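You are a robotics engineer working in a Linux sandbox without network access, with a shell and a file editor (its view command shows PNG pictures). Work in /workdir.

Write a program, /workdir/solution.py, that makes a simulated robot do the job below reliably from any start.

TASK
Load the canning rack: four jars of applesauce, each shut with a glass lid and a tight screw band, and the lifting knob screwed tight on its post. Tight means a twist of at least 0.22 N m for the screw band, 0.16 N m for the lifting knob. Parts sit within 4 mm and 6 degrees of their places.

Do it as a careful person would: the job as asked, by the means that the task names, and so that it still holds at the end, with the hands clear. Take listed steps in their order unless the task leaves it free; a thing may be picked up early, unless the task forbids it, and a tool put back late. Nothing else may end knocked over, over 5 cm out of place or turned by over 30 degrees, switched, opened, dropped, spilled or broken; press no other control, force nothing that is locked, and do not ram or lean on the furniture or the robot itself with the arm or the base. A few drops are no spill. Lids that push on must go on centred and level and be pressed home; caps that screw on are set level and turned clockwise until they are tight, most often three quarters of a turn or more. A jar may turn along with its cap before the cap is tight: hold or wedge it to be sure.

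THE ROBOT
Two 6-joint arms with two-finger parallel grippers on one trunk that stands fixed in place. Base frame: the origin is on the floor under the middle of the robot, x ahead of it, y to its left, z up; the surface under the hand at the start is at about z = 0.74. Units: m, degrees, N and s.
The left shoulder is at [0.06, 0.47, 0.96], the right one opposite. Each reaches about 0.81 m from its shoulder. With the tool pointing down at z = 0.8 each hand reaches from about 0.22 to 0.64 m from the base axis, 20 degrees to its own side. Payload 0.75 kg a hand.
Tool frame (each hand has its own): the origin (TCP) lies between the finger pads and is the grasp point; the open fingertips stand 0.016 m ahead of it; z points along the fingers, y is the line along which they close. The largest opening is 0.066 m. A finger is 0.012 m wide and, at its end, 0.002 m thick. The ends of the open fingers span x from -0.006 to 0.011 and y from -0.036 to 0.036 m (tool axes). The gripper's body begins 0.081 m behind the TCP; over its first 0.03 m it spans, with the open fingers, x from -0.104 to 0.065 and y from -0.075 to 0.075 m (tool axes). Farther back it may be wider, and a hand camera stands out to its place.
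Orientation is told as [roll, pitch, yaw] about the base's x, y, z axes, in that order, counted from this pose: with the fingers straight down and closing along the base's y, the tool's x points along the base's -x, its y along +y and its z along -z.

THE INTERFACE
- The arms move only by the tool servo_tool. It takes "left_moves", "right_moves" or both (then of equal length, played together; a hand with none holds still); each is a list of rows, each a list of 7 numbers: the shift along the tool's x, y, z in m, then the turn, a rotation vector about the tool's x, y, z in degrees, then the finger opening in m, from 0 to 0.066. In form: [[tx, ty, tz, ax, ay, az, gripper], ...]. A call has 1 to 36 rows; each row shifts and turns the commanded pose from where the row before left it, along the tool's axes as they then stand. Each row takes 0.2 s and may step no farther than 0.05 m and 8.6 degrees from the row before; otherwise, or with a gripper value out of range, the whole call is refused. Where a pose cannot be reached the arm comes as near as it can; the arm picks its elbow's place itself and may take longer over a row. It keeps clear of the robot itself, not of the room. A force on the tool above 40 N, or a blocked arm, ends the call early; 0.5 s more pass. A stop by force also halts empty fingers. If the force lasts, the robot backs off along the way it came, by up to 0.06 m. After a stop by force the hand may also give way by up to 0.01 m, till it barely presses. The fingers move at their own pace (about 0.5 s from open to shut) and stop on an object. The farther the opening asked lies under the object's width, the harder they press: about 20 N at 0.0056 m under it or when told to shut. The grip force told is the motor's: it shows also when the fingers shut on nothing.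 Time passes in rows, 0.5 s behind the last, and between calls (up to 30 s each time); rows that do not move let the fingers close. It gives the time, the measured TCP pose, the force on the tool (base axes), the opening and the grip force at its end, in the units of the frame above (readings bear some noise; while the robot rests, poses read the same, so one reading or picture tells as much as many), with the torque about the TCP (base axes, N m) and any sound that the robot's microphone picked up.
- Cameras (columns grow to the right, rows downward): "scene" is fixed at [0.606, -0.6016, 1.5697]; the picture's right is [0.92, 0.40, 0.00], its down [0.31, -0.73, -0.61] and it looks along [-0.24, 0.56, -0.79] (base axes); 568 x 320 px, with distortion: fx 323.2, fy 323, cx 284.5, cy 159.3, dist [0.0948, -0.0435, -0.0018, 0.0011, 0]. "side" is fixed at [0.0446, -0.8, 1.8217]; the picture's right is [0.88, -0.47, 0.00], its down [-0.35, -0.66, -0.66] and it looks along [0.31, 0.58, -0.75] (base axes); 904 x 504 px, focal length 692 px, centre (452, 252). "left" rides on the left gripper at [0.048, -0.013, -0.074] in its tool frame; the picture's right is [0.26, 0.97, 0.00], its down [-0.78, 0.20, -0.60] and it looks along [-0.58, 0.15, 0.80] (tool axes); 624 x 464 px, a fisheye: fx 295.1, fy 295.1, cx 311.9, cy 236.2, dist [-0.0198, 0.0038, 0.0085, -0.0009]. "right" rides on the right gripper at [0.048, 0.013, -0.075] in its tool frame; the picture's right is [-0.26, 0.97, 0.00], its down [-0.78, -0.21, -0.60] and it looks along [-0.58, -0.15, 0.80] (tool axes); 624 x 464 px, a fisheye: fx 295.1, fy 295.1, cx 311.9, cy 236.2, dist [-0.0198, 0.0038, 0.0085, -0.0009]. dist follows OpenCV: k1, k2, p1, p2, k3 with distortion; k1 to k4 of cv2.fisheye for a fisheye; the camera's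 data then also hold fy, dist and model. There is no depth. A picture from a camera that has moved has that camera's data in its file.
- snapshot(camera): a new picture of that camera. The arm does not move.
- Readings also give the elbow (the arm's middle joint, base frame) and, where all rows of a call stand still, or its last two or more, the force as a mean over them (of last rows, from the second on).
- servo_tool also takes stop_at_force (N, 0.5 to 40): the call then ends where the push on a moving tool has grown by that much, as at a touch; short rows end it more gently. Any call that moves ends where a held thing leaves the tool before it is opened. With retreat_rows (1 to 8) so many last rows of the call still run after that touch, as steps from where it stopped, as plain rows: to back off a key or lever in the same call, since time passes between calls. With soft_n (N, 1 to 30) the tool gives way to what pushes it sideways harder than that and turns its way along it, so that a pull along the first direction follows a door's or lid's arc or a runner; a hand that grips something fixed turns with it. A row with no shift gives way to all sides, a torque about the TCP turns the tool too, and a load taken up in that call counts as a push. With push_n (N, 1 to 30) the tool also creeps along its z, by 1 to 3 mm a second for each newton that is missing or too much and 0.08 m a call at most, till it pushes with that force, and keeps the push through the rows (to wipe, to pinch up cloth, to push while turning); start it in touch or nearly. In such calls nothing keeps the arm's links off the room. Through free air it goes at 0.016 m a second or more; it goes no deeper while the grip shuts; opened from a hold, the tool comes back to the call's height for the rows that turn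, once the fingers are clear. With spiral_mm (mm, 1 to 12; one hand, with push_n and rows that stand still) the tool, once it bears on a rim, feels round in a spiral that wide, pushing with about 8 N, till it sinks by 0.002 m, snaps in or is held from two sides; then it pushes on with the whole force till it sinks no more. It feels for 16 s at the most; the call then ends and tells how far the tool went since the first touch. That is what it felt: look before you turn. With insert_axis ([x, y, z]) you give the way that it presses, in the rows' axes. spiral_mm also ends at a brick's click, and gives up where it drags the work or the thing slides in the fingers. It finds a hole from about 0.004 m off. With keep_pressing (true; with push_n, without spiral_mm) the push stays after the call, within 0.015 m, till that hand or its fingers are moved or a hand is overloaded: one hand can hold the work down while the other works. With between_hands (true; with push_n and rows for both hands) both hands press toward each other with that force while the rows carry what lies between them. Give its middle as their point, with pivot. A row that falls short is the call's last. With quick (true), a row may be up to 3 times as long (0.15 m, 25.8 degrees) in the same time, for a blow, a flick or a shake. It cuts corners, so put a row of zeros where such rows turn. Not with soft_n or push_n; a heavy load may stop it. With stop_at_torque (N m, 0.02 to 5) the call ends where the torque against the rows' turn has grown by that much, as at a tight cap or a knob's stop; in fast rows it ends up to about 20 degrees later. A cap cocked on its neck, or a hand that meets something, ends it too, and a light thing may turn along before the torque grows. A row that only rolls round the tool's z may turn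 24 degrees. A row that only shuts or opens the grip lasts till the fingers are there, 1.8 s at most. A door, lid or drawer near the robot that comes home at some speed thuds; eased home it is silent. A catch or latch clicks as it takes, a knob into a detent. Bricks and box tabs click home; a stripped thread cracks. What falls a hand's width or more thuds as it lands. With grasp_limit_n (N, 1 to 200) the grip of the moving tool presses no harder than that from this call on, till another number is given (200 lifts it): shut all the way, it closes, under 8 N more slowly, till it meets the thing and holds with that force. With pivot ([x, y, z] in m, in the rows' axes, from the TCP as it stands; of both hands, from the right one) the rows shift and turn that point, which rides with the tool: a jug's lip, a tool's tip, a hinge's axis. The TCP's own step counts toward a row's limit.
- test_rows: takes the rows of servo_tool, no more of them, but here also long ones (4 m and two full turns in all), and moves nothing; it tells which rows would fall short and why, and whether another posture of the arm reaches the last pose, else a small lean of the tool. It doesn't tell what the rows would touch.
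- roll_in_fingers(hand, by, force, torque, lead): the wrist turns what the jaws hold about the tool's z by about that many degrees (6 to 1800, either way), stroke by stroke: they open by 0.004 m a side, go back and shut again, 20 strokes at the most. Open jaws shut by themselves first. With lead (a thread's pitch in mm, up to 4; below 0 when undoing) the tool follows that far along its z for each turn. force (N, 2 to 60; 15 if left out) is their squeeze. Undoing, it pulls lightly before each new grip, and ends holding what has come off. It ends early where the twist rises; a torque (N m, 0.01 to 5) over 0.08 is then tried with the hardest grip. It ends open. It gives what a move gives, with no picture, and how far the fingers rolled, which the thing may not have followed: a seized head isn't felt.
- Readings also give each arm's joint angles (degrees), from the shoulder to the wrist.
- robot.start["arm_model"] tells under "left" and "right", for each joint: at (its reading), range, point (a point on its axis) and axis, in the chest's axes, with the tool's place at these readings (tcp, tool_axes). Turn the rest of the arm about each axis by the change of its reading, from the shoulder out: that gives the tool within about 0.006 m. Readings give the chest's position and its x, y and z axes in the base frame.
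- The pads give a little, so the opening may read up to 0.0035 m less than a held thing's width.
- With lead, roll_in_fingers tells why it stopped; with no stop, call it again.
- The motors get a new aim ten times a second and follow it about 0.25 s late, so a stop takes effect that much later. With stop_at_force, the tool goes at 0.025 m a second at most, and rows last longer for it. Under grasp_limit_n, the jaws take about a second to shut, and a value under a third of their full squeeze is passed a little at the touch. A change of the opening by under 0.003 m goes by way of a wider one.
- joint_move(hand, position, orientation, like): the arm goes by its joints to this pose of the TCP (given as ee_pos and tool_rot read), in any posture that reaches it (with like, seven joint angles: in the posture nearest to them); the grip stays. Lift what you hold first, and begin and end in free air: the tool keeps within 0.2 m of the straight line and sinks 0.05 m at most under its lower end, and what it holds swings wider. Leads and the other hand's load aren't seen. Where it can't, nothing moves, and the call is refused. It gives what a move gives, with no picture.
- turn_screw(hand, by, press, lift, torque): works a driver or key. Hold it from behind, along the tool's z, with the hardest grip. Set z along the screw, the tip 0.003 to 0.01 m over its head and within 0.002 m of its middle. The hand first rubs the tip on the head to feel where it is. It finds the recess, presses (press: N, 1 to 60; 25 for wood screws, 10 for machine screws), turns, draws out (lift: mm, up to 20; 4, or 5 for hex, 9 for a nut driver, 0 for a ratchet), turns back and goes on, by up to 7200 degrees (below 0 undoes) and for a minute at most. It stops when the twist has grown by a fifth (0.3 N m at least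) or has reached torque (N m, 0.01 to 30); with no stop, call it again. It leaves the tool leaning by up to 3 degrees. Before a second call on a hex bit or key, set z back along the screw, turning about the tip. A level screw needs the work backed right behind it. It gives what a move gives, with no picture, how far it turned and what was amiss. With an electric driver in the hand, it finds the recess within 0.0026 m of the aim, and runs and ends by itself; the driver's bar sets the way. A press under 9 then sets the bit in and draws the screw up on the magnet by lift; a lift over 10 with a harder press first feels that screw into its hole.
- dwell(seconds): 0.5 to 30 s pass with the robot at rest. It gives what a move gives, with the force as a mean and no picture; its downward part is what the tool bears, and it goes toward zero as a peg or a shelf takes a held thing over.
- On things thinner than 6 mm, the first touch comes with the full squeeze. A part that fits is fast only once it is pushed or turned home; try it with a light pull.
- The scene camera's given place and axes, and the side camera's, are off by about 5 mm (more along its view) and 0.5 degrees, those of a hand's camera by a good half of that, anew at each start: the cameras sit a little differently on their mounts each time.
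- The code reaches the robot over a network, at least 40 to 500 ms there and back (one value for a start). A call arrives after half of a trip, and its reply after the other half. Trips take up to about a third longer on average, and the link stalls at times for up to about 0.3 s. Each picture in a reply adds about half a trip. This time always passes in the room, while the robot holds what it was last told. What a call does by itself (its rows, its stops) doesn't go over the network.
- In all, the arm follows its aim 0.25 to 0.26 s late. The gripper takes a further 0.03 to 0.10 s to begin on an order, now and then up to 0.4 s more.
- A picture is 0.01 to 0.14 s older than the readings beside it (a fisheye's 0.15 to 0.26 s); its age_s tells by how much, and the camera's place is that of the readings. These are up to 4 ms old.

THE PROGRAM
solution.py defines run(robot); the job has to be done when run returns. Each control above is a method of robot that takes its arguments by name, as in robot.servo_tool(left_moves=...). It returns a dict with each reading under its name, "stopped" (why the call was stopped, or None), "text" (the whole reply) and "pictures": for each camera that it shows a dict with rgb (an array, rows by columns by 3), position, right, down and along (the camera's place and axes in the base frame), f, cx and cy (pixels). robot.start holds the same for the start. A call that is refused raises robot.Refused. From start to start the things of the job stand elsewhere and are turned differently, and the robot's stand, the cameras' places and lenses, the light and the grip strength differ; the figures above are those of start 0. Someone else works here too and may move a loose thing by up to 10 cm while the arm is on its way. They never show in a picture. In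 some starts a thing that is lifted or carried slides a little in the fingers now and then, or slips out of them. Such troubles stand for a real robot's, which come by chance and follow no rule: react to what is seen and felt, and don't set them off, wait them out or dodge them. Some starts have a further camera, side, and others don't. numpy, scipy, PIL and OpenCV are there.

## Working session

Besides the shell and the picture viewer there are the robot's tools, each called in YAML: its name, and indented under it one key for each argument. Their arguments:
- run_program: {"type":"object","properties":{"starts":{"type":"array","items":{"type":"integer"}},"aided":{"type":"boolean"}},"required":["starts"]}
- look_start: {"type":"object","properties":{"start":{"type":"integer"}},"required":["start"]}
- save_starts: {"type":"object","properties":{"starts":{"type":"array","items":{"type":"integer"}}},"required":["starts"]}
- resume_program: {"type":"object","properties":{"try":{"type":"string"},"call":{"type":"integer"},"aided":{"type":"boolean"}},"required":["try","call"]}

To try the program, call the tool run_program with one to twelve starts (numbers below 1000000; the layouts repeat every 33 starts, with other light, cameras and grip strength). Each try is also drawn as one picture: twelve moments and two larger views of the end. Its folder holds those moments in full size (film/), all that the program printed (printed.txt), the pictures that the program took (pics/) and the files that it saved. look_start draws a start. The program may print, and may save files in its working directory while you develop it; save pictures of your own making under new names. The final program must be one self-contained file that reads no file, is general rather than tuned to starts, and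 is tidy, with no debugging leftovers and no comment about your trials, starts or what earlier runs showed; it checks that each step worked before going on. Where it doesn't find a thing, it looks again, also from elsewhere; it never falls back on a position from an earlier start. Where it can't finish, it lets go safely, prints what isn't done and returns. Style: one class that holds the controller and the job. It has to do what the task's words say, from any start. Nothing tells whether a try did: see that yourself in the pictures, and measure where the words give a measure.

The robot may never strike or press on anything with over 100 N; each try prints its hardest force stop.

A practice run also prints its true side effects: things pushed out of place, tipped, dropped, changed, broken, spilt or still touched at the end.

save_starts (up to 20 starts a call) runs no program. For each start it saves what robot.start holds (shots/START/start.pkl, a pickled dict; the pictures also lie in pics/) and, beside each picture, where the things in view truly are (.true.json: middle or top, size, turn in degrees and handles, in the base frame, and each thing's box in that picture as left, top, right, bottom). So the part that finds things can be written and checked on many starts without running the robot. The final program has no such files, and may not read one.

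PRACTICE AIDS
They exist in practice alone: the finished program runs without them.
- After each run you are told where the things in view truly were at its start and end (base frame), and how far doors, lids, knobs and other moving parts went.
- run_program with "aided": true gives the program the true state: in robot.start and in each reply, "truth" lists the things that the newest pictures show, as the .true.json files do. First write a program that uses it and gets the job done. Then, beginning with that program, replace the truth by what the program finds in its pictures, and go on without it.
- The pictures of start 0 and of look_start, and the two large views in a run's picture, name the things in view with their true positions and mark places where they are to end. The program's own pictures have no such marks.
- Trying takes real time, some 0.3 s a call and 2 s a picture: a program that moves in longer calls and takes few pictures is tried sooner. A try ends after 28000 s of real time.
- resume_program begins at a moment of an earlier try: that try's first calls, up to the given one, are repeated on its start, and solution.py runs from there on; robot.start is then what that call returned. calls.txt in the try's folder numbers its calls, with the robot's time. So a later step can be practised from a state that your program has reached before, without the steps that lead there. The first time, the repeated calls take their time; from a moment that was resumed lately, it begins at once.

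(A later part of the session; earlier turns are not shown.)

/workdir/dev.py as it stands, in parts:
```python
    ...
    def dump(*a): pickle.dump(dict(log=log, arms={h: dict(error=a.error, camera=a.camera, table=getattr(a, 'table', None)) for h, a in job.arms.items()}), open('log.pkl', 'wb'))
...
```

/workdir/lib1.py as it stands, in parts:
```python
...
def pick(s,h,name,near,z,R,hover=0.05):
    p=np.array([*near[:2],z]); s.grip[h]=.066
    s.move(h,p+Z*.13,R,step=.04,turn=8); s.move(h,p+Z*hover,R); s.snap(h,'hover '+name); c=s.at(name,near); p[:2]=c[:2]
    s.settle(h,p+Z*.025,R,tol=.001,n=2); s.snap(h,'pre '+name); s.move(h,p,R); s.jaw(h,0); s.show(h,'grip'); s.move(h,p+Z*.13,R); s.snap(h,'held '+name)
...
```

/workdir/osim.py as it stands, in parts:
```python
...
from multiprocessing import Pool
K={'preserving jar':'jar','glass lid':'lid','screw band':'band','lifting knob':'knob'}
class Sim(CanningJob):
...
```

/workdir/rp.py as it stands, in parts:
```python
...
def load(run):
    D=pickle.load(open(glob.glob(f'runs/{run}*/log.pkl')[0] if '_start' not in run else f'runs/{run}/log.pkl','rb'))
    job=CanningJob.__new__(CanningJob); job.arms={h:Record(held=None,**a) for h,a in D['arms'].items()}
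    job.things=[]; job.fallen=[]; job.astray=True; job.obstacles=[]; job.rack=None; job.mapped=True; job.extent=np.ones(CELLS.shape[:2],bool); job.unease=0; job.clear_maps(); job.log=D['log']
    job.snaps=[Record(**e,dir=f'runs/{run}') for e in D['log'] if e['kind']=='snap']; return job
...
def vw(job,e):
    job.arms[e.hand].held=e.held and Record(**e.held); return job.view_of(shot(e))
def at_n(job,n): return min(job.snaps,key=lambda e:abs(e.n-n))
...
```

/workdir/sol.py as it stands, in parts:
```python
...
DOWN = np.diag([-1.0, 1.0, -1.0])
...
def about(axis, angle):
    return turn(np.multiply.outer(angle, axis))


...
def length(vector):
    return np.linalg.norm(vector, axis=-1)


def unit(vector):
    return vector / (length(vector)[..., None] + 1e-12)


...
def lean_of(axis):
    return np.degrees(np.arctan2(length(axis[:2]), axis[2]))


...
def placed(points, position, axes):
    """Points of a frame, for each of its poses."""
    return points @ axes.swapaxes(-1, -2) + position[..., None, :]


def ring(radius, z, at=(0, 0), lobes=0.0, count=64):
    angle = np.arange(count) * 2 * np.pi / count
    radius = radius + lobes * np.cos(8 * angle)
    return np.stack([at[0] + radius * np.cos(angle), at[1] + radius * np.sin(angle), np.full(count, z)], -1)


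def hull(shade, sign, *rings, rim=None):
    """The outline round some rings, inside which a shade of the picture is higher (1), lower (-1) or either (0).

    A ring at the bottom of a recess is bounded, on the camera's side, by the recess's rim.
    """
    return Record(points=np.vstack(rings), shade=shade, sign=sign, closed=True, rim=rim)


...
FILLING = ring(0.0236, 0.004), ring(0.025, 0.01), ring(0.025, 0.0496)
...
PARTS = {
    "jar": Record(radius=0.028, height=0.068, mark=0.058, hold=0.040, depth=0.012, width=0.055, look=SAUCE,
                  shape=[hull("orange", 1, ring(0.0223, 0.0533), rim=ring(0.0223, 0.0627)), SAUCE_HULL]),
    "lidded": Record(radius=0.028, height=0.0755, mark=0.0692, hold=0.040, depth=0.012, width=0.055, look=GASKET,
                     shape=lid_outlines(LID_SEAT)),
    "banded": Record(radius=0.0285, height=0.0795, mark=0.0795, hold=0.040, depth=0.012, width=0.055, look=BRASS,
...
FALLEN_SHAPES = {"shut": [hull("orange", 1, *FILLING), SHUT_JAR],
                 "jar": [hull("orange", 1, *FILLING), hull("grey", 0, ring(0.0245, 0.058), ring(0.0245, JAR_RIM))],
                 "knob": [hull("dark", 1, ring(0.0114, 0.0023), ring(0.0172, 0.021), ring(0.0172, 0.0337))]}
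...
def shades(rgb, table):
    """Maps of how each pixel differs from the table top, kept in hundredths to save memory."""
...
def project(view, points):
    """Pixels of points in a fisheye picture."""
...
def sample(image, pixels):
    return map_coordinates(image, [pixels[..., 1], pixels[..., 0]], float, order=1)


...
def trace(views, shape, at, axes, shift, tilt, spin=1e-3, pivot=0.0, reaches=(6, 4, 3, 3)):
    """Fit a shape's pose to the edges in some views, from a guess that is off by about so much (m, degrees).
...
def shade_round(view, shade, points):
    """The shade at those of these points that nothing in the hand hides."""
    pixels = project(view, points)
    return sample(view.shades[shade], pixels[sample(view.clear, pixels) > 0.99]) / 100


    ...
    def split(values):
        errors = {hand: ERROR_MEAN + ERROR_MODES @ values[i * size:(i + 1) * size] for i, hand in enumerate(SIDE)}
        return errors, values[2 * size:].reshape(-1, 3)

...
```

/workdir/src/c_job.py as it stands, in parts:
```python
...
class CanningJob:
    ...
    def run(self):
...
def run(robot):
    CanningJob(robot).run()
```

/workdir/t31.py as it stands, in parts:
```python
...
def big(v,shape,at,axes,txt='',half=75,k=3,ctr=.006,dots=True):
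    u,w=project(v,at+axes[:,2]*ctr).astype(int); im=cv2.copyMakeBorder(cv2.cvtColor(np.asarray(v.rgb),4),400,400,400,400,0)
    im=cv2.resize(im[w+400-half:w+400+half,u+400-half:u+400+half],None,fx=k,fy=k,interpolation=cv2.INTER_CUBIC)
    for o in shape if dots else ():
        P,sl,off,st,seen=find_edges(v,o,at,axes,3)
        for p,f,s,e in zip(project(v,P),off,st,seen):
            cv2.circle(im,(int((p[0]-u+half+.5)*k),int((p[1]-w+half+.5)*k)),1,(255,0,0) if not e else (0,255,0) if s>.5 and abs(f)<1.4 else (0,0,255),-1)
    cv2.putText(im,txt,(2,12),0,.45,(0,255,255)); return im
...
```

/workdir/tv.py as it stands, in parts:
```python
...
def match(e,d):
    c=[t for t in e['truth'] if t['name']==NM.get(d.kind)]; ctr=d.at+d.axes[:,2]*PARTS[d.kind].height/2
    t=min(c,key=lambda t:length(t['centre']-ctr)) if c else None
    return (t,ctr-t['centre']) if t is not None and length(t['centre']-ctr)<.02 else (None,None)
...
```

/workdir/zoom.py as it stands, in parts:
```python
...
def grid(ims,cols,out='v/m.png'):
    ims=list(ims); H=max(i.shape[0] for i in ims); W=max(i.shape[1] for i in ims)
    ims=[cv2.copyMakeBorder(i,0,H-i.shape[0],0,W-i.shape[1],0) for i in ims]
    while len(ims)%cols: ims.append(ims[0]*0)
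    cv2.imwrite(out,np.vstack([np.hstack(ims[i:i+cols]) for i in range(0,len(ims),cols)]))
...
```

```bash
cd /workdir; for d in runs/036_*; do echo "== $d"; awk '/HINGE|KNOCK|fallen|TROUBLE|lift |Error|STOP/{print} /swing_upright/{f=1} f&&/inhand/{print; f=0}' $d/ev.txt | grep -v "fallen \[\] TRUE \[\]\|torque grew" | sed 's/array//g; s/np.float64//g; s/  */ /g; s/preserving //; s/lifting //' | cut -c1-210; done
```

```text
== runs/036_start165
 0 0 HINGE 3
 46 136 KNOCK jar left [0.4 0.075 0.74 ] 0.07 75 60
 47 139 STOP stopped in row 10 (left hand): the held thing left the tool; the commanded pose is now the measured one
 47 139 KNOCK FAILED Traceback (most recent call last):
 raise RuntimeError(stopped)
RuntimeError: stopped in row 10 (left hand): the held thing left the tool; the commanded pose is now the measured one
 64 179 KNOCK knob left [0.375 0.0875 0.74 ] 0.05 -90 -50
 103 276 fallen [] TRUE [('knob', [0.346, 0.039, 0.757], 180)]
 276 737 KNOCK shut right [ 0.4125 -0.075 0.74 ] 0.07 -135 -60
 316 834 fallen [] TRUE [('knob', [0.346, 0.039, 0.757], 180), ('glass lid', [0.429, -0.137, 0.778], 82), ('jar', [0.425, -0.102, 0.772], 82), ('screw band', [0.429, -0.136, 0.777], 82)]
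== runs/036_start168
 0 0 HINGE 6
 51 137 KNOCK jar left [0.3625 0.2 0.74 ] 0.07 135 60
 90 225 fallen [('jar', ([0.3636, 0.1784, 0.7695]), ([ 0.08, -1. , 0.03]), (0.55))] TRUE [('jar', [0.365, 0.18, 0.768], 90)]
 90 225 lift [0.3636 0.1784 0.7695] [ 0.08 -1. 0.03] 0.55 ('left', (0.0), ([ 0.02, -0.03, -1. ]), ([-45., 43., 91., -0., 44., 41.]))
 97 252 lift [0.3637 0.1791 0.771 ] [ 0.06 -1. 0.04] 0.53 ('left', (0.0), ([ 0.03, -0.04, -1. ]), ([-45., 43., 92., -1., 43., 42.]))
 108 277 inhand jar 0.26 [26. 0. 47.1] lean25.0 err[ 0.1 -7.5 -7.3] tilt90
 142 356 KNOCK knob left [0.375 0.2 0.74 ] 0.08000000000000002 45 60
 181 443 fallen [('jar', ([0.3159, 0.1404, 0.7697]), ([-0.45, 0.89, 0.02]), (0.61))] TRUE [('jar', [0.322, 0.129, 0.768], 90), ('knob', [0.118, 0.172, 0.064], 95)]
 181 443 lift [0.3159 0.1404 0.7697] [-0.45 0.89 0.02] 0.61 ('left', (2.5), ([ 0.06, -0.33, -0.94]), ([ -46., 35., 111., -32., 20., -135.]))
 188 474 lift [0.3224 0.1282 0.7692] [ 0.47 -0.88 -0.05] 0.57 ('left', (0.1), ([ 0.02, 0.06, -1. ]), ([-54., 48., 83., 4., 52., 6.]))
 202 507 inhand jar 0.26 [23.1 -0. 48. ] lean25.0 err[ 3.2 -7.1 -10.1] tilt91
 231 566 TROUBLE the jar is not where it was
 269 639 fallen [('jar', ([0.3873, 0.186 , 0.7703]), ([ 0.77, -0.63, 0.05]), (0.65))] TRUE [('jar', [0.387, 0.187, 0.768], 90), ('knob', [0.118, 0.172, 0.064], 95)]
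 269 639 lift [0.3873 0.186 0.7703] [ 0.77 -0.63 0.05] 0.65 ('left', (0.4), ([ 0.08, 0.02, -1. ]), ([-43., 45., 87., 5., 45., -7.]))
 278 668 lift [0.3868 0.1869 0.7692] [ 0.77 -0.63 -0.1 ] 0.62 ('left', (0.4), ([-0.13, -0. , -0.99]), ([-39., 50., 79., -6., 57., 4.]))
 291 699 inhand jar 0.29 [19. 0.2 48. ] lean25.0 err[ 4.6 -3.9 -10.6] tilt90
 318 753 TROUBLE the jar is not where it was
 356 828 fallen [('jar', ([0.4406, 0.2194, 0.7687]), ([-0.83, 0.55, 0.03]), (0.61))] TRUE [('jar', [0.452, 0.213, 0.768], 90), ('knob', [0.118, 0.172, 0.064], 95)]
 356 828 lift [0.4406 0.2194 0.7687] [-0.83 0.55 0.03] 0.61 ('left', (2.6), ([ 0.15, 0.13, -0.98]), ([-39., 45., 89., 16., 45., 164.]))
 365 858 lift [0.4525 0.2124 0.7696] [ 0.83 -0.55 -0.03] 0.65 ('left', (3.5), ([ 0.31, -0.24, -0.92]), ([-32., 43., 96., -7., 18., 7.]))
 375 881 inhand jar 0.15 [35.8 -0.2 34.5] lean25.0 err[ 6.9 -4.9 -8.8] tilt89
 543 1270 KNOCK shut right [ 0.5 -0.2125 0.74 ] 0.07 -45 60
 582 1354 fallen [('shut', ([ 0.5064, -0.2111, 0.7641]), ([-0.96, 0.29, -0.05]), (0.69))] TRUE [('jar', [0.539, 0.329, 0.768], 90), ('knob', [0.118, 0.172, 0.064], 95), ('glass lid', [0.476, -0.203, 0.768], 90)
 582 1354 lift [ 0.5064 -0.2111 0.7641] [-0.96 0.29 -0.05] 0.69 ('right', (4.4), ([-0.04, -0.01, -1. ]), ([ 33., 56., 68., 1., 59., -131.]))
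 589 1380 lift [ 0.5092 -0.2131 0.7692] [-0.96 0.29 0.04] 0.46 ('right', (0.1), ([-0.05, -0. , -1. ]), ([ 31., 57., 63., 1., 62., -133.]))
 603 1416 inhand jar 0.43 [25.6 0.1 45.7] lean24.8 err[-9.3 2.4 -9.1] tilt89
== runs/036_start171
 0 0 HINGE 3
 50 155 KNOCK jar left [0.5125 0.25 0.74 ] 0.07 60 60
 89 258 fallen [('jar', ([0.515 , 0.2506, 0.7683]), ([-0.88, -0.46, 0.1 ]), (0.54))] TRUE [('jar', [0.516, 0.251, 0.768], 90)]
 89 258 lift [0.515 0.2506 0.7683] [-0.88 -0.46 0.1 ] 0.54 ('left', (3.5), ([ 0.02, -0.26, -0.97]), ([-22., 50., 78., -19., 46., 142.]))
 96 295 lift [0.5259 0.2574 0.7693] [ 0.87 0.49 -0. ] 0.61 ('left', (2.8), ([ 0.09, -0.18, -0.98]), ([-20., 53., 72., -11., 47., -43.]))
 107 325 inhand jar 0.40 [22. -0. 46.3] lean25.1 err[ 4.8 3.2 11.7] tilt167
 135 400 KNOCK knob left [0.425 0.15 0.74 ] 0.05 75 60
 174 503 fallen [] TRUE [('jar', [0.455, 0.235, 0.774], 180), ('knob', [0.382, 0.11, 0.757], 180)]
 318 910 KNOCK shut left [0.3625 0.2 0.74 ] 0.07 -30 -30
 357 1008 fallen [('shut', ([0.3729, 0.1864, 0.7682]), ([ 0.32, -0.95, -0.05]), (0.73))] TRUE [('jar', [0.455, 0.235, 0.774], 180), ('knob', [0.382, 0.11, 0.757], 180), ('glass lid', [0.382, 0.159, 0.767], 90),
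 357 1008 lift [0.3729 0.1864 0.7682] [ 0.32 -0.95 -0.05] 0.73 ('left', (1.9), ([-0. , -0.05, -1. ]), ([-43., 47., 85., -3., 47., 30.]))
 366 1042 lift [0.3727 0.188 0.769 ] [ 0.32 -0.95 -0.01] 0.61 ('left', (1.1), ([-0.01, 0.01, -1. ]), ([-44., 47., 83., -0., 50., 27.]))
 376 1068 inhand shut 0.94 [ 8.7 1.5 88.2] lean0.5 err[-0.3 0.9 -2.8] tilt1
== runs/036_start174
 0 0 HINGE 3
 48 137 KNOCK jar left [0.3625 0.1125 0.74 ] 0.07 -45 60
 87 232 fallen [] TRUE [('jar', [0.288, 0.159, 0.768], 89)]
 101 294 KNOCK knob left [0.3625 0.25 0.74 ] 0.05 -60 60
 140 387 fallen [] TRUE [('knob', [0.39, 0.397, 0.016], 69)]
 269 725 KNOCK shut left [0.4125 0.25 0.74 ] 0.07 60 -60
 270 728 STOP stopped in row 9 (left hand): the held thing left the tool; the commanded pose is now the measured one
 270 728 KNOCK FAILED Traceback (most recent call last):
 raise RuntimeError(stopped)
RuntimeError: stopped in row 9 (left hand): the held thing left the tool; the commanded pose is now the measured one
== runs/036_start177
 0 0 HINGE 3
 46 128 KNOCK jar left [0.3875 0.15 0.74 ] 0.07 -105 -60
 85 217 fallen [] TRUE [('jar', [0.364, 0.134, 0.768], 90)]
 97 265 KNOCK knob right [ 0.3625 -0.0125 0.74 ] 0.05 75 60
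 136 352 fallen [('jar', ([0.3753, 0.1412, 0.7688]), ([0.85, 0.52, 0.06]), (0.49))] TRUE [('jar', [0.364, 0.134, 0.768], 90), ('knob', [0.409, -0.053, 0.757], 180)]
 136 352 lift [0.3753 0.1412 0.7688] [0.85 0.52 0.06] 0.49 ('left', (0.0), ([ 0.05, 0.03, -1. ]), ([-46., 48., 82., 4., 49., -80.]))
 145 389 lift [0.3745 0.1412 0.7687] [0.85 0.52 0.07] 0.54 ('left', (0.0), ([ 0.06, 0.03, -1. ]), ([-46., 47., 83., 5., 49., -81.]))
 158 421 inhand jar 0.31 [27. -0.1 45.1] lean25.0 err[ 3.4 3.2 16.9] tilt162
 183 476 TROUBLE the jar is not where it was
 221 550 fallen [] TRUE [('jar', [0.468, 0.17, 0.774], 180), ('knob', [0.409, -0.053, 0.757], 180)]
 380 929 KNOCK shut left [0.3625 0.1375 0.74 ] 0.07 135 -60
 420 1019 fallen [('shut', ([0.3465, 0.144 , 0.7672]), ([0.01, 1. , 0.02]), (0.66))] TRUE [('jar', [0.347, 0.138, 0.768], 89), ('knob', [0.409, -0.053, 0.757], 180), ('glass lid', [0.346, 0.174, 0.769], 89), ('
 420 1019 lift [0.3465 0.144 0.7672] [0.01 1. 0.02] 0.66 ('left', (0.1), ([-0.03, 0.02, -1. ]), ([ -45., 42., 94., -1., 46., -134.]))
 429 1054 lift [0.3473 0.1434 0.7664] [ 0.01 1. -0.02] 0.62 ('left', (0.0), ([ 0. , -0.02, -1. ]), ([ -45., 41., 96., -1., 42., -134.]))
 442 1092 STOP stopped in row 21 (left hand): the held thing left the tool; the commanded pose is now the measured one
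 442 1092 TROUBLE stopped in row 21 (left hand): the held thing left the tool; the commanded pose is now the measured one
 446 1106 inhand shut 0.13 [76.6 -0. 5. ] lean30.4 err[ 53.8 143. 39.6] tilt90
== runs/036_start180
 0 0 HINGE 3
 47 123 KNOCK jar left [0.425 0.2375 0.74 ] 0.07 120 60
 86 206 fallen [('jar', ([0.4088, 0.219 , 0.7689]), ([ 0.1 , 0.99, -0.1 ]), (0.53))] TRUE [('jar', [0.411, 0.207, 0.768], 90)]
 86 206 lift [0.4088 0.219 0.7689] [ 0.1 0.99 -0.1 ] 0.53 ('left', (0.1), ([ 0.02, -0.11, -0.99]), ([ -32., 41., 96., -7., 39., -110.]))
 93 234 lift [0.41 0.2207 0.7715] [0.07 0.99 0.08] 0.55 ('left', (0.0), ([-0.03, 0.08, -1. ]), ([ -35., 44., 88., 4., 52., -123.]))
 101 258 STOP stopped in row 24 (left hand): the held thing left the tool; the commanded pose is now the measured one
 101 258 TROUBLE stopped in row 24 (left hand): the held thing left the tool; the commanded pose is now the measured one
 105 272 inhand jar 0.12 [49.7 0. 3.9] lean30.5 err[99.1 55. 37.3] tilt0
 132 335 KNOCK knob left [0.3625 0.225 0.74 ] 0.05 135 60
 171 420 fallen [('jar', ([0.3379, 0.256 , 0.7697]), ([ 1. , -0.02, -0.04]), (0.52)), ('knob', ([0.3653, 0.2148, 0.7537]), ([ 0.23, -0.91, 0.35]), (0.7))] TRUE [('jar', [0.339, 0.256, 0.767], 92), ('knob', [0.3
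 171 420 lift [0.3379 0.256 0.7697] [ 1. -0.02 -0.04] 0.52 None
 171 420 lift [0.3653 0.2148 0.7537] [ 0.23 -0.91 0.35] 0.70 ('left', (5.4), ([-0.03, 0.25, -0.97]), ([-45., 49., 85., 10., 58., 23.]))
 178 449 TROUBLE the fallen knob cannot be taken
 216 519 fallen [('jar', ([0.3319, 0.261 , 0.7802]), ([0.05, 0.97, 0.23]), (0.53))] TRUE [('jar', [0.339, 0.256, 0.767], 92), ('knob', [0.367, 0.213, 0.756], 71)]
 216 519 lift [0.3319 0.261 0.7802] [0.05 0.97 0.23] 0.53 ('left', (1.2), ([-0.09, 0.23, -0.97]), ([ -40., 36., 103., 9., 54., -133.]))
 225 553 lift [0.3246 0.2567 0.7699] [-1. -0.01 0.08] 0.62 ('left', (3.7), ([ 0.27, -0.01, -0.96]), ([-48., 28., 123., 33., 21., 102.]))
 235 579 inhand jar 0.80 [-19.6 2.6 53.9] lean9.1 err[-7. -0.7 14.2] tilt169
 259 629 TROUBLE the jar is not where it was
 297 700 fallen [] TRUE [('jar', [0.335, 0.167, 0.78], 159), ('knob', [0.377, 0.212, 0.756], 69)]
 457 1066 KNOCK shut right [ 0.4125 -0.1625 0.74 ] 0.07 135 -60
 497 1152 fallen [('shut', ([ 0.4158, -0.157 , 0.7705]), ([-1. , -0. , 0.05]), (0.62))] TRUE []
 497 1152 lift [ 0.4158 -0.157 0.7705] [-1. -0. 0.05] 0.62 ('right', (0.0), ([-0.05, -0.01, -1. ]), ([ 43., 47., 82., 2., 53., -138.]))
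 504 1177 lift [ 0.4205 -0.1559 0.7705] [-0.99 0.05 0.13] 0.41 ('right', (0.0), ([-0.13, 0.01, -0.99]), ([ 40., 52., 73., 6., 60., -140.]))
 514 1202 inhand jar 0.43 [28.9 -0. 43.1] lean24.9 err[ 78. -322.6 49.7] tilt159
== runs/036_start183
 0 0 HINGE 4.5
 48 126 KNOCK jar left [0.55 0.2125 0.74 ] 0.07 -60 60
 87 211 fallen [('jar', ([0.538 , 0.2536, 0.7665]), ([-0.09, 1. , -0.02]), (0.61))] TRUE [('jar', [0.539, 0.252, 0.767], 92)]
 87 211 lift [0.538 0.2536 0.7665] [-0.09 1. -0.02] 0.61 ('left', (0.4), ([-0.09, -0.03, -1. ]), ([ -21., 61., 57., -4., 67., -115.]))
 94 245 lift [0.5389 0.2525 0.7654] [-0.07 1. -0.06] 0.63 ('left', (0.2), ([-0.01, -0.06, -1. ]), ([ -22., 58., 63., -4., 58., -113.]))
 105 273 inhand jar 0.48 [20.8 0.3 48. ] lean25.0 err[-0.7 9.1 -6.1] tilt49
 136 344 KNOCK knob left [0.3625 0.2125 0.74 ] 0.05 60 60
 175 428 fallen [] TRUE [('jar', [0.54, 0.251, 0.827], 49), ('knob', [0.309, 0.185, 0.757], 180)]
 324 767 KNOCK shut left [0.375 0.2125 0.74 ] 0.07 -120 -60
 363 850 fallen [('jar', ([0.3544, 0.217 , 0.7711]), ([-0.91, -0.38, 0.19]), (0.52))] TRUE [('knob', [0.283, 0.176, 0.757], 180), ('jar', [0.357, 0.218, 0.768], 90), ('glass lid', [0.324, 0.205, 0.768], 90), ('
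 363 850 lift [0.3544 0.217 0.7711] [-0.91 -0.38 0.19] 0.52 ('left', (0.0), ([-0.17, -0.09, -0.98]), ([-37., 39., 98., -14., 48., 129.]))
 370 879 lift [0.3564 0.2172 0.7705] [-0.92 -0.37 0.12] 0.53 ('left', (0.0), ([-0.11, -0.04, -0.99]), ([-40., 39., 99., -8., 46., 124.]))
 380 904 inhand jar 0.27 [28.5 0. 43. ] lean25.0 err[-7.5 -3.2 -6.3] tilt89
== runs/036_start186
 0 0 HINGE 4.5
 46 138 KNOCK jar left [0.375 0.225 0.74 ] 0.07 -120 -60
 85 239 fallen [('jar', ([0.3554, 0.2378, 0.769 ]), ([-0.93, -0.35, 0.07]), (0.54))] TRUE [('jar', [0.355, 0.239, 0.768], 90)]
 85 239 lift [0.3554 0.2378 0.769 ] [-0.93 -0.35 0.07] 0.54 ('left', (0.0), ([-0.06, -0.02, -1. ]), ([-38., 37., 104., -5., 42., 125.]))
 92 276 lift [0.3675 0.2431 0.7687] [ 0.93 0.34 -0.09] 0.64 ('left', (0.5), ([-0.05, -0.13, -0.99]), ([-30., 39., 101., -13., 40., -41.]))
 102 301 inhand jar 0.38 [18.5 0.1 48.4] lean25.1 err[18.6 6.7 -9.7] tilt93
 135 384 KNOCK knob left [0.4 0.075 0.74 ] 0.05 90 60
 174 481 fallen [('jar', ([0.3719, 0.1677, 0.7673]), ([ 0.72, -0.68, -0.07]), (0.63))] TRUE [('jar', [0.362, 0.177, 0.768], 90), ('knob', [0.339, 0.019, 0.757], 180)]
 174 481 lift [0.3719 0.1677 0.7673] [ 0.72 -0.68 -0.07] 0.63 ('left', (2.9), ([ 0.28, -0.22, -0.93]), ([-45., 39., 103., 10., 17., -10.]))
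 181 514 lift [0.3714 0.1692 0.7675] [ 0.74 -0.66 -0.15] 0.57 ('left', (3.0), ([ 0.28, -0.24, -0.93]), ([-44., 39., 104., 5., 15., -7.]))
 193 545 inhand jar 0.46 [38.8 0. 37.2] lean25.1 err[10.4 -8.7 10.3] tilt139
 218 605 TROUBLE the jar is not where it was
 256 690 fallen [] TRUE [('jar', [0.375, 0.08, 0.774], 180), ('knob', [0.339, 0.019, 0.757], 180)]
 265 722 TROUBLE the jar is not where it was
 303 807 fallen [] TRUE [('jar', [0.375, 0.08, 0.774], 180), ('knob', [0.339, 0.019, 0.757], 180)]
 314 844 TROUBLE the jar is not where it was
 320 858 KNOCK FAILED Traceback (most recent call last):
IndexError: list index out of range
== runs/036_start189
 0 0 HINGE 8
 47 147 KNOCK jar left [0.3625 0.1 0.74 ] 0.07 75 60
 86 248 fallen [('jar', ([0.3178, 0.1221, 0.7663]), ([-0.89, -0.45, -0.04]), (0.6))] TRUE [('jar', [0.318, 0.125, 0.767], 92)]
 86 248 lift [0.3178 0.1221 0.7663] [-0.89 -0.45 -0.04] 0.60 ('left', (1.4), ([ 0.12, 0.04, -0.99]), ([-59., 44., 91., 10., 44., 87.]))
 93 284 lift [0.3165 0.1229 0.7711] [-0.92 -0.37 0.15] 0.49 ('left', (3.4), ([ 0.08, 0.1 , -0.99]), ([-59., 45., 88., 9., 51., 94.]))
 103 313 inhand jar 0.51 [42.9 -1.2 47.8] lean50.1 err[ 5.7 0.9 -3.2] tilt52
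 126 376 KNOCK FAILED Traceback (most recent call last):
IndexError: list index out of range
 272 756 KNOCK shut right [0.3625 0.075 0.74 ] 0.07 -150 -45
 312 862 fallen [('shut', ([0.3595, 0.0717, 0.7682]), ([-0. , -1. , 0.03]), (0.6))] TRUE [('jar', [0.358, 0.08, 0.768], 90), ('glass lid', [0.358, 0.045, 0.768], 90), ('screw band', [0.358, 0.046, 0.768], 90)]
 312 862 lift [0.3595 0.0717 0.7682] [-0. -1. 0.03] 0.60 ('left', (6.0), ([ 0.13, -0.52, -0.84]), ([-50., 47., 91., -50., 18., 87.]))
 321 900 lift [0.3598 0.0734 0.7666] [-0. -1. -0.02] 0.57 ('left', (5.6), ([ 0.01, 0.11, -0.99]), ([-57., 63., 53., 4., 69., 32.]))
 333 932 inhand shut 0.93 [19.2 1.2 84.8] lean18.4 err[ 2.3 0.2 -3.6] tilt17
== runs/036_start192
 0 0 HINGE 6
 48 133 KNOCK jar left [0.375 0.25 0.74 ] 0.07 60 60
 87 222 fallen [('jar', ([0.358 , 0.2396, 0.7689]), ([0.93, 0.35, 0.02]), (0.55))] TRUE [('jar', [0.348, 0.235, 0.767], 92)]
 87 222 lift [0.358 0.2396 0.7689] [0.93 0.35 0.02] 0.55 ('left', (0.0), ([ 0.02, -0. , -1. ]), ([-36., 38., 102., 1., 39., -58.]))
 94 258 lift [0.3585 0.2397 0.7699] [0.92 0.37 0.1 ] 0.53 ('left', (0.1), ([ 0.11, 0.01, -0.99]), ([-38., 36., 105., 7., 35., -65.]))
 105 286 inhand jar 0.38 [27.4 0.1 44.7] lean24.9 err[ 9.2 4.1 12.5] tilt141
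 132 350 KNOCK knob left [0.375 0.2125 0.74 ] 0.05 105 60
 171 437 fallen [] TRUE [('jar', [0.347, 0.303, 0.774], 180), ('knob', [0.343, 0.169, 0.757], 180)]
 182 485 STOP stopped in row 17 (left hand): the held thing left the tool; the commanded pose is now the measured one
 182 485 TROUBLE stopped in row 17 (left hand): the held thing left the tool; the commanded pose is now the measured one
 220 561 fallen [] TRUE [('jar', [0.347, 0.303, 0.774], 180), ('knob', [0.332, 0.163, 0.757], 180)]
 340 841 STOP stopped in row 9 (right hand): the held thing left the tool; the commanded pose is now the measured one
 340 841 TROUBLE stopped in row 9 (right hand): the held thing left the tool; the commanded pose is now the measured one
 415 1036 KNOCK shut right [ 0.5375 -0.2 0.74 ] 0.07 120 -60
 454 1124 fallen [('shut', ([ 0.5271, -0.2035, 0.7677]), ([-0.9 , 0.43, 0.03]), (0.6))] TRUE [('jar', [0.532, -0.207, 0.768], 88), ('knob', [0.332, 0.163, 0.757], 180), ('glass lid', [0.501, -0.191, 0.769], 88)
 454 1124 lift [ 0.5271 -0.2035 0.7677] [-0.9 0.43 0.03] 0.60 ('right', (2.4), ([ 0.27, -0.15, -0.95]), ([ 39., 54., 72., -22., 49., -101.]))
 461 1152 lift [ 0.5302 -0.2048 0.7726] [-0.88 0.45 0.18] 0.46 ('right', (4.9), ([ 0.41, -0.28, -0.87]), ([ 42., 57., 70., -38., 52., -90.]))
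 471 1179 inhand jar 0.35 [ 0.7 0.3 51.7] lean24.8 err[-9.4 3.3 -3.4] tilt88
== runs/036_start194
 0 0 HINGE 6
 46 122 KNOCK jar left [0.425 0.1 0.74 ] 0.07 75 60
 85 207 fallen [('jar', ([0.4086, 0.0823, 0.767 ]), ([-0.74, -0.63, -0.24]), (0.46))] TRUE [('jar', [0.411, 0.083, 0.768], 90)]
 85 207 lift [0.4086 0.0823 0.767 ] [-0.74 -0.63 -0.24] 0.46 ('left', (1.4), ([ 0.26, 0.06, -0.96]), ([-55., 56., 69., 19., 51., 73.]))
 92 239 lift [0.4071 0.0826 0.7705] [-0.83 -0.54 0.1 ] 0.52 ('left', (0.5), ([-0.02, -0.15, -0.99]), ([-47., 54., 69., -9., 52., 104.]))
 104 269 inhand jar 0.37 [27.2 0.1 44.1] lean25.0 err[-9.9 -5.1 -6.9] tilt89
 136 341 KNOCK knob left [0.425 0.1 0.74 ] 0.07 45 60
 175 427 fallen [('jar', ([0.3238, 0.0149, 0.7685]), ([ 0.46, -0.89, 0.05]), (0.56)), ('knob', ([0.3216, 0.1011, 0.7531]), ([-0.76, -0.52, 0.39]), (0.8))] TRUE [('jar', [0.326, 0.018, 0.768], 90), ('knob', [0.3
 175 427 lift [0.3238 0.0149 0.7685] [ 0.46 -0.89 0.05] 0.56 ('left', (0.0), ([ 0.04, -0.04, -1. ]), ([-60., 60., 58., 1., 59., 2.]))
 184 462 lift [0.3243 0.0173 0.7675] [ 0.45 -0.89 0. ] 0.52 ('left', (0.1), ([-0.03, -0.02, -1. ]), ([-59., 62., 54., -2., 64., 5.]))
 194 483 inhand jar 0.48 [23.2 0.1 47. ] lean25.0 err[ 0.8 -5.8 -6.6] tilt69
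 211 518 lift [0.3216 0.1011 0.7531] [-0.76 -0.52 0.39] 0.80 ('left', (1.4), ([ 0.17, 0.13, -0.98]), ([-62., 50., 82., 15., 51., 75.]))
 218 530 lift [0.3211 0.1029 0.7547] [-0.73 -0.57 0.38] 0.74 ('left', (0.8), ([ 0.22, 0.21, -0.95]), ([-64., 52., 79., 21., 56., 67.]))
 273 648 TROUBLE the jar is not where it was
 326 754 fallen [] TRUE [('jar', [0.348, -0.099, 0.768], 90), ('knob', [0.323, 0.102, 0.756], 69)]
 343 804 TROUBLE the jar is not where it was
 396 909 fallen [('jar', ([ 0.3458, -0.1007, 0.7689]), ([ 0.45, -0.89, -0.04]), (0.6))] TRUE [('jar', [0.348, -0.099, 0.768], 90)]
 396 909 lift [ 0.3458 -0.1007 0.7689] [ 0.45 -0.89 -0.04] 0.60 ('right', (0.5), ([-0.02, 0.04, -1. ]), ([ 50., 48., 82., 3., 49., 111.]))
 405 940 lift [ 0.3454 -0.0999 0.7692] [ 0.44 -0.89 -0.09] 0.54 ('right', (0.3), ([-0.01, 0.09, -1. ]), ([ 49., 47., 85., 5., 45., 109.]))
 415 965 inhand jar 0.25 [18.8 -0.1 48.3] lean24.9 err[ 0.5 -7.9 -10.6] tilt90
 454 1044 TROUBLE the jar is not where it was
 475 1088 KNOCK FAILED Traceback (most recent call last):
IndexError: list index out of range
== runs/036_start196
 0 0 HINGE 3
 49 132 KNOCK jar left [0.3875 0.175 0.74 ] 0.07 105 60
 88 219 fallen [] TRUE [('jar', [0.366, 0.159, 0.768], 90)]
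 102 271 KNOCK knob left [0.425 0.2875 0.74 ] 0.05 -90 60
 142 359 fallen [('jar', ([0.3636, 0.1583, 0.7659]), ([-0.39, -0.91, -0.1 ]), (0.52))] TRUE [('jar', [0.366, 0.159, 0.768], 90), ('knob', [0.448, 0.346, 0.757], 180)]
 142 359 lift [0.3636 0.1583 0.7659] [-0.39 -0.91 -0.1 ] 0.52 ('left', (0.1), ([ 0.09, 0.07, -0.99]), ([-51., 46., 87., 9., 47., 57.]))
 149 389 lift [0.3693 0.1705 0.768 ] [0.4 0.92 0.05] 0.55 ('left', (0.0), ([ 0.01, 0.05, -1. ]), ([ -43., 44., 90., 3., 48., -112.]))
 159 414 inhand jar 0.48 [25. 0. 45.6] lean25.0 err[ 4.4 16.5 4.4] tilt123
 185 469 TROUBLE the jar is not where it was
 223 542 fallen [('jar', ([0.3468, 0.1879, 0.7679]), ([ 0.99, 0.13, -0.01]), (0.56))] TRUE [('jar', [0.336, 0.186, 0.767], 92), ('knob', [0.448, 0.346, 0.757], 180)]
 223 542 lift [0.3468 0.1879 0.7679] [ 0.99 0.13 -0.01] 0.56 ('left', (2.8), ([ 0.14, 0.18, -0.97]), ([-49., 43., 92., 17., 48., -68.]))
 232 570 lift [0.3464 0.1879 0.7689] [0.99 0.1 0.1 ] 0.57 ('left', (2.4), ([ 0.18, 0.13, -0.98]), ([-49., 41., 96., 18., 43., -68.]))
 242 593 inhand jar 0.42 [30.7 -0.1 44.2] lean25.0 err[ 7. 2.5 14.7] tilt145
 267 648 TROUBLE the jar is not where it was
 305 723 fallen [] TRUE [('jar', [0.338, 0.14, 0.774], 180), ('knob', [0.448, 0.346, 0.757], 180)]
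 316 755 TROUBLE the jar is not where it was
 322 766 KNOCK FAILED Traceback (most recent call last):
IndexError: list index out of range
```

```bash
cd /workdir
cat > t63.py <<'E'
from t31 import *
def crop(run,n,name,pick=lambda t:t['tilt']>40,k=2,half=70,shades_=('orange','sauce','grey')):
    job=load(run); e=at_n(job,n); v=vw(job,e); T=[t for x in job.snaps if abs(x.n-n)<12 for t in x.truth if name in t['name'] and pick(t)]; c=np.array(T[0]['centre'])
    im=big(v,[],c,np.eye(3),'%s %d t%d'%(run[-3:],e.n,T[0]['tilt']),half=half,k=k,ctr=0,dots=False)
    w=Record(**vars(v)); w.rgb=np.dstack([np.uint8(np.clip(v.shades[s]*2.5,0,255)) for s in shades_])
    return np.vstack([im,big(w,[],c,np.eye(3),'',half=half,k=k,ctr=0,dots=False)])
if __name__=='__main__':
    grid([crop('036_start%d'%s,n,'jar') for s,n in ((168,93),(168,97),(177,141),(177,145),(192,90),(192,94),(186,88),(186,92),(196,145),(196,149),(189,89),(189,93))],6)
E
python t63.py; grep -A3 "swing_upright" runs/036_*/ev.txt | grep "grip" | awk '{print $1,$5,$6,$7}' | sed 's/runs.036_start//; s/.ev.txt-//' | paste - - | head -30
```

```text
168 l 0.0552 7.9	168 l 0.0546 31.8
168 l 0.0553 8.1	168 l 0.0548 31.5
168 l 0.055 8.0	168 l 0.0539 31.7
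168 l 0.0552 7.8	168 l 0.0545 31.0
168 r 0.0552 7.8	168 r 0.0547 31.8
171 l 0.0555 5.1	171 l 0.0547 31.1
171 l 0.0556 5.2	171 l 0.0549 30.5
177 l 0.0554 4.3	177 l 0.0549 27.0
177 l 0.0544 4.5	180 l 0.0556 5.1
180 l 0.0559 3.7	180 l 0.0552 31.4
180 r 0.0553 5.5	180 r 0.0549 31.3
183 l 0.0543 6.1	183 l 0.0538 31.1
183 l 0.0554 5.5	183 l 0.055 30.7
186 l 0.0554 4.8	186 l 0.0547 30.0
186 l 0.0554 5.0	186 l 0.0546 30.3
189 l 0.0557 8.3	189 l 0.0551 31.0
189 l 0.0556 8.4	189 l 0.0554 31.6
192 l 0.0556 8.3	192 l 0.0546 30.6
192 r 0.0556 8.2	192 r 0.055 31.3
194 l 0.0548 8.7	194 l 0.0539 31.4
194 l 0.0547 8.3	194 l 0.0541 31.4
194 r 0.0544 7.7	194 r 0.0537 31.6
196 l 0.0551 5.1	196 l 0.0549 32.0
196 l 0.0557 5.0	196 l 0.0547 31.7
```

View /workdir/v/m.png

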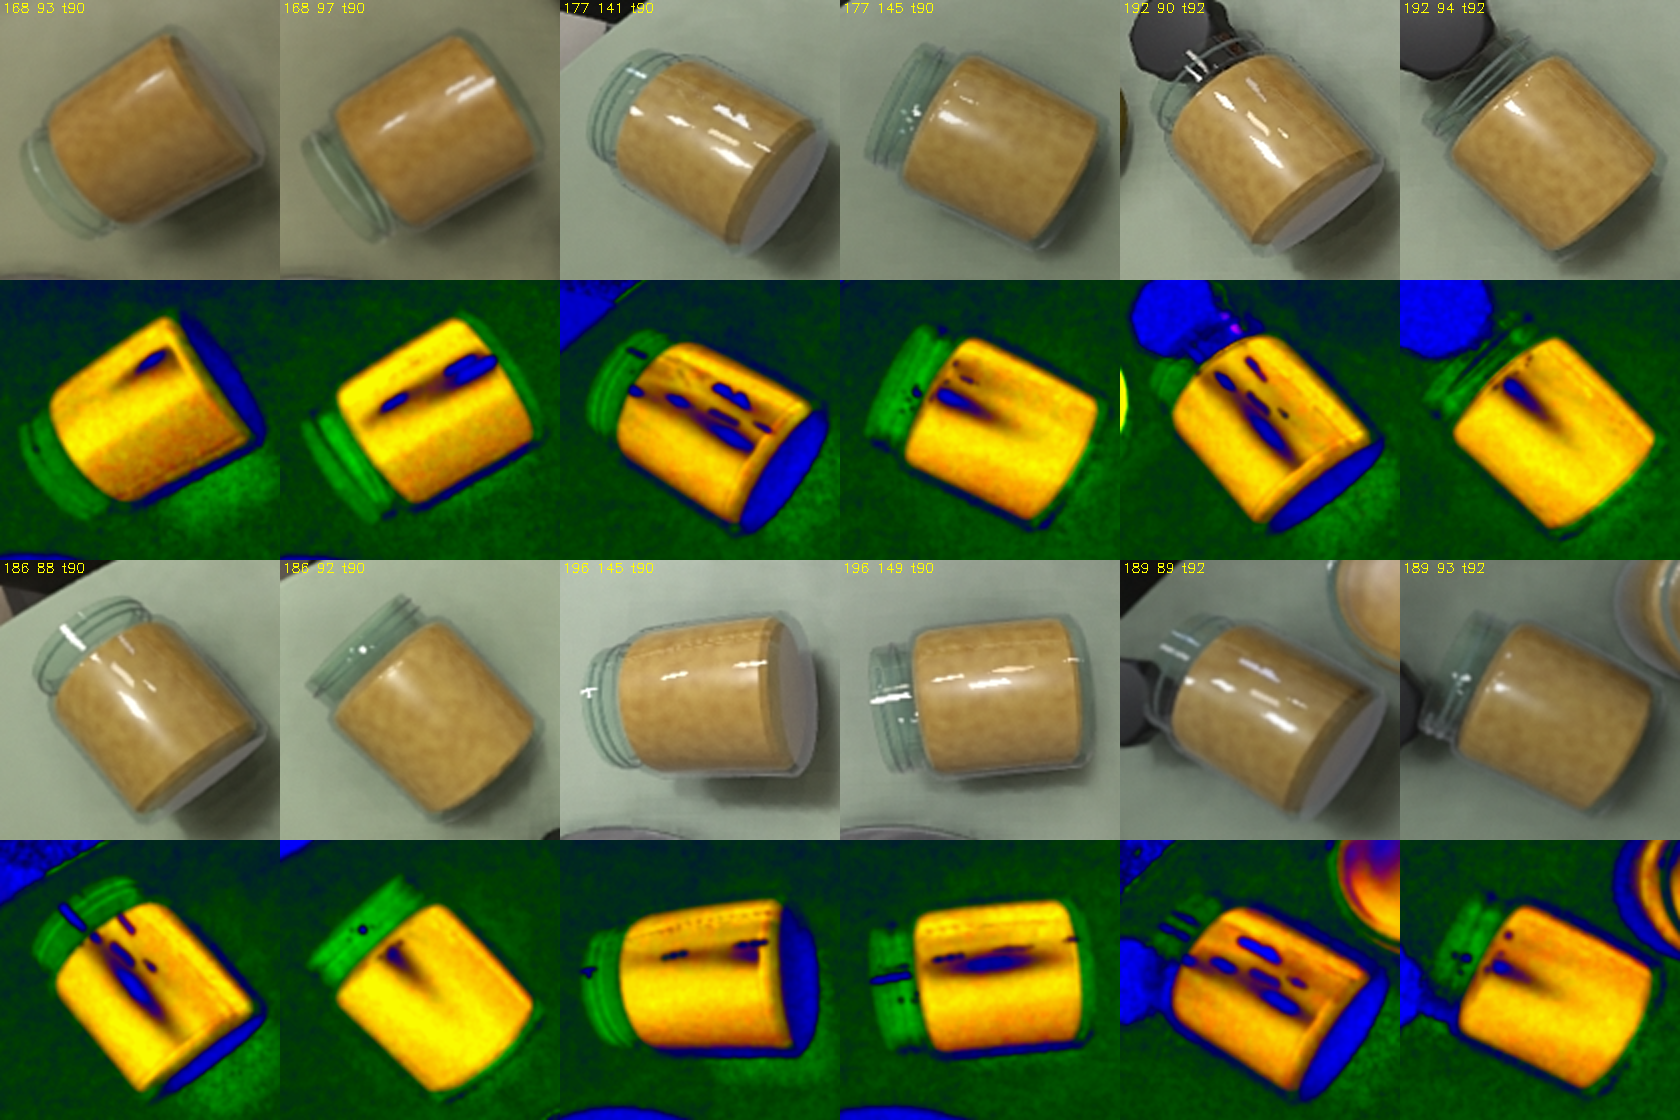

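```bash
cd /workdir && cat > t64.py <<'E'
# collect (views, truth) cases of lying jars from run 036: survey views and close views
from rp import *
import re
from multiprocessing import Pool
def cases(run):
    job=load(run); out=[]; L=open(f'runs/{run}/ev.txt').read().split('\n')
    for l in L:
        m=re.match(r' *(\d+) +\d+ +(fallen|stand_up)',l)
        if not m: continue
        n=int(m[1]); S=[e for e in job.snaps if e.n<=n][-16:] if m[2]=='fallen' else [e for e in job.snaps if e.n>n][:3]
        T={t['name']:t for e in S for t in e.truth if 70<t['tilt']<110 and t['centre'][2]>.7}
        if 'preserving jar' not in T: continue
        c=np.array(T['preserving jar']['centre']); shut='screw band' in T and length(c-T['screw band']['centre'])<.04
        V=[vw(job,e) for e in S]; V=sorted([v for v in V if sample(v.clear,project(v,c[None]))[0]>.99],key=lambda v:length(v.eye-c))[:5]
        for v in V: del v.rgb; v.shades={k:v.shades[k] for k in('orange','sauce','grey')}
        out.append((run[-3:]+':%d'%n+m[2][0],[vars(v) for v in V],c,unit(T['screw band']['centre']-c) if shut else None))
    return out
if __name__=='__main__':
    C=sum(Pool(2).map(cases,[d[5:] for d in sorted(glob.glob('runs/036*'))]),[]); pickle.dump(C,open('/tmp/lying.pkl','wb')); print(len(C))
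E
python t64.py; cat > t65.py <<'E'
from rp import *
C=pickle.load(open('/tmp/lying.pkl','rb')); rng=np.random.default_rng(0)
SH={'shut':FALLEN_SHAPES['shut'],'jar':[hull("orange",1,*FILLING)]}
def fit_(V,kind,middle):
    half=PARTS[kind].height/2
    return max((trace(V,SH[kind],middle-half*a[:,2],a,.008,10,15,half,(14,9,6,4,3,3)) for a in about(Z,np.arange(0,360,30))@about(Y,88)),key=lambda f:f.score)
mean=lambda V,s,P:np.concatenate([[0],*(shade_round(v,s,P) for v in V)]).mean()
for name,V,c,a in C:
    V=[Record(**v) for v in V]; m=c+np.append(rng.normal(0,.005,2),0)
    f=fit_(V,'shut',m); band=mean(V,'orange',placed(ring(.022,.071),f.at,f.axes)); s='%s %s n%d shut %.2f band %.2f'%(name,'S' if a is not None else 'j',len(V),f.score,band)
    if a is not None: s+=' err %s ang %.0f'%(((f.at+.034*f.axes[:,2]-c)*1000).round(),np.degrees(np.arccos(f.axes[:,2]@a)))
    else:
        f=fit_(V,'jar',m); ax=f.axes[:,2]; mid=f.at+.0268*ax; right=np.sign((c-mid)@ax)
        ends=[placed(np.vstack([ring(.012,.0268+sg*d,count=8) for d in(.026,.031,.036)]),f.at,f.axes) for sg in(right,-right)]
        s+=' jar %.2f err %s lean %.0f cue sauce %.2f grey %.2f'%(f.score,((mid+right*.0072*ax-c)*1000).round(),lean_of(ax),mean(V,'sauce',ends[0])-mean(V,'sauce',ends[1]),mean(V,'grey',ends[1])-mean(V,'grey',ends[0]))
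    print(s)
E
python t65.py
```

```text
55
165:316f S n5 shut 0.70 band 0.72 err [-2. -2.  1.] ang 0
168:90f j n5 shut 0.67 band 0.00 jar 0.89 err [-1. -1.  1.] lean 90 cue sauce 0.24 grey 0.10
168:90s j n3 shut 0.57 band 0.02 jar 0.87 err [-1. -2.  3.] lean 92 cue sauce 0.20 grey 0.12
168:181f j n5 shut 0.66 band 0.02 jar 0.95 err [ 0. -1.  1.] lean 88 cue sauce 0.18 grey 0.07
168:181s j n3 shut 0.58 band 0.00 jar 0.90 err [ 1. -1.  2.] lean 89 cue sauce 0.30 grey 0.08
168:269f j n5 shut 0.67 band 0.00 jar 0.98 err [ 1. -1.  2.] lean 94 cue sauce 0.14 grey 0.07
168:269s j n3 shut 0.70 band 0.00 jar 0.99 err [-0. -0.  1.] lean 96 cue sauce 0.21 grey 0.02
168:356f j n5 shut 0.63 band 0.00 jar 0.88 err [ 1. -2.  1.] lean 90 cue sauce 0.12 grey 0.05
168:356s j n3 shut 0.65 band 0.03 jar 1.00 err [ 1. -1.  2.] lean 88 cue sauce 0.15 grey -0.00
168:582f j n5 shut 0.66 band 0.01 jar 0.91 err [-1. -0.  1.] lean 87 cue sauce 0.15 grey 0.17Traceback (most recent call last):
  File "/workdir/t65.py", line 10, in <module>
    f=fit_(V,'shut',m); band=mean(V,'orange',placed(ring(.022,.071),f.at,f.axes)); s='%s %s n%d shut %.2f band %.2f'%(name,'S' if a is not None else 'j',len(V),f.score,band)
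  File "/workdir/t65.py", line 6, in fit_
    return max((trace(V,SH[kind],middle-half*a[:,2],a,.008,10,15,half,(14,9,6,4,3,3)) for a in about(Z,np.arange(0,360,30))@about(Y,88)),key=lambda f:f.score)
  File "/workdir/t65.py", line 6, in <genexpr>
    return max((trace(V,SH[kind],middle-half*a[:,2],a,.008,10,15,half,(14,9,6,4,3,3)) for a in about(Z,np.arange(0,360,30))@about(Y,88)),key=lambda f:f.score)
                ~~~~~^^^^^^^^^^^^^^^^^^^^^^^^^^^^^^^^^^^^^^^^^^^^^^^^^^^^^^^^^^^^^^^^
  File "<string>", line 398, in trace
ValueError: not enough values to unpack (expected 5, got 0)
```

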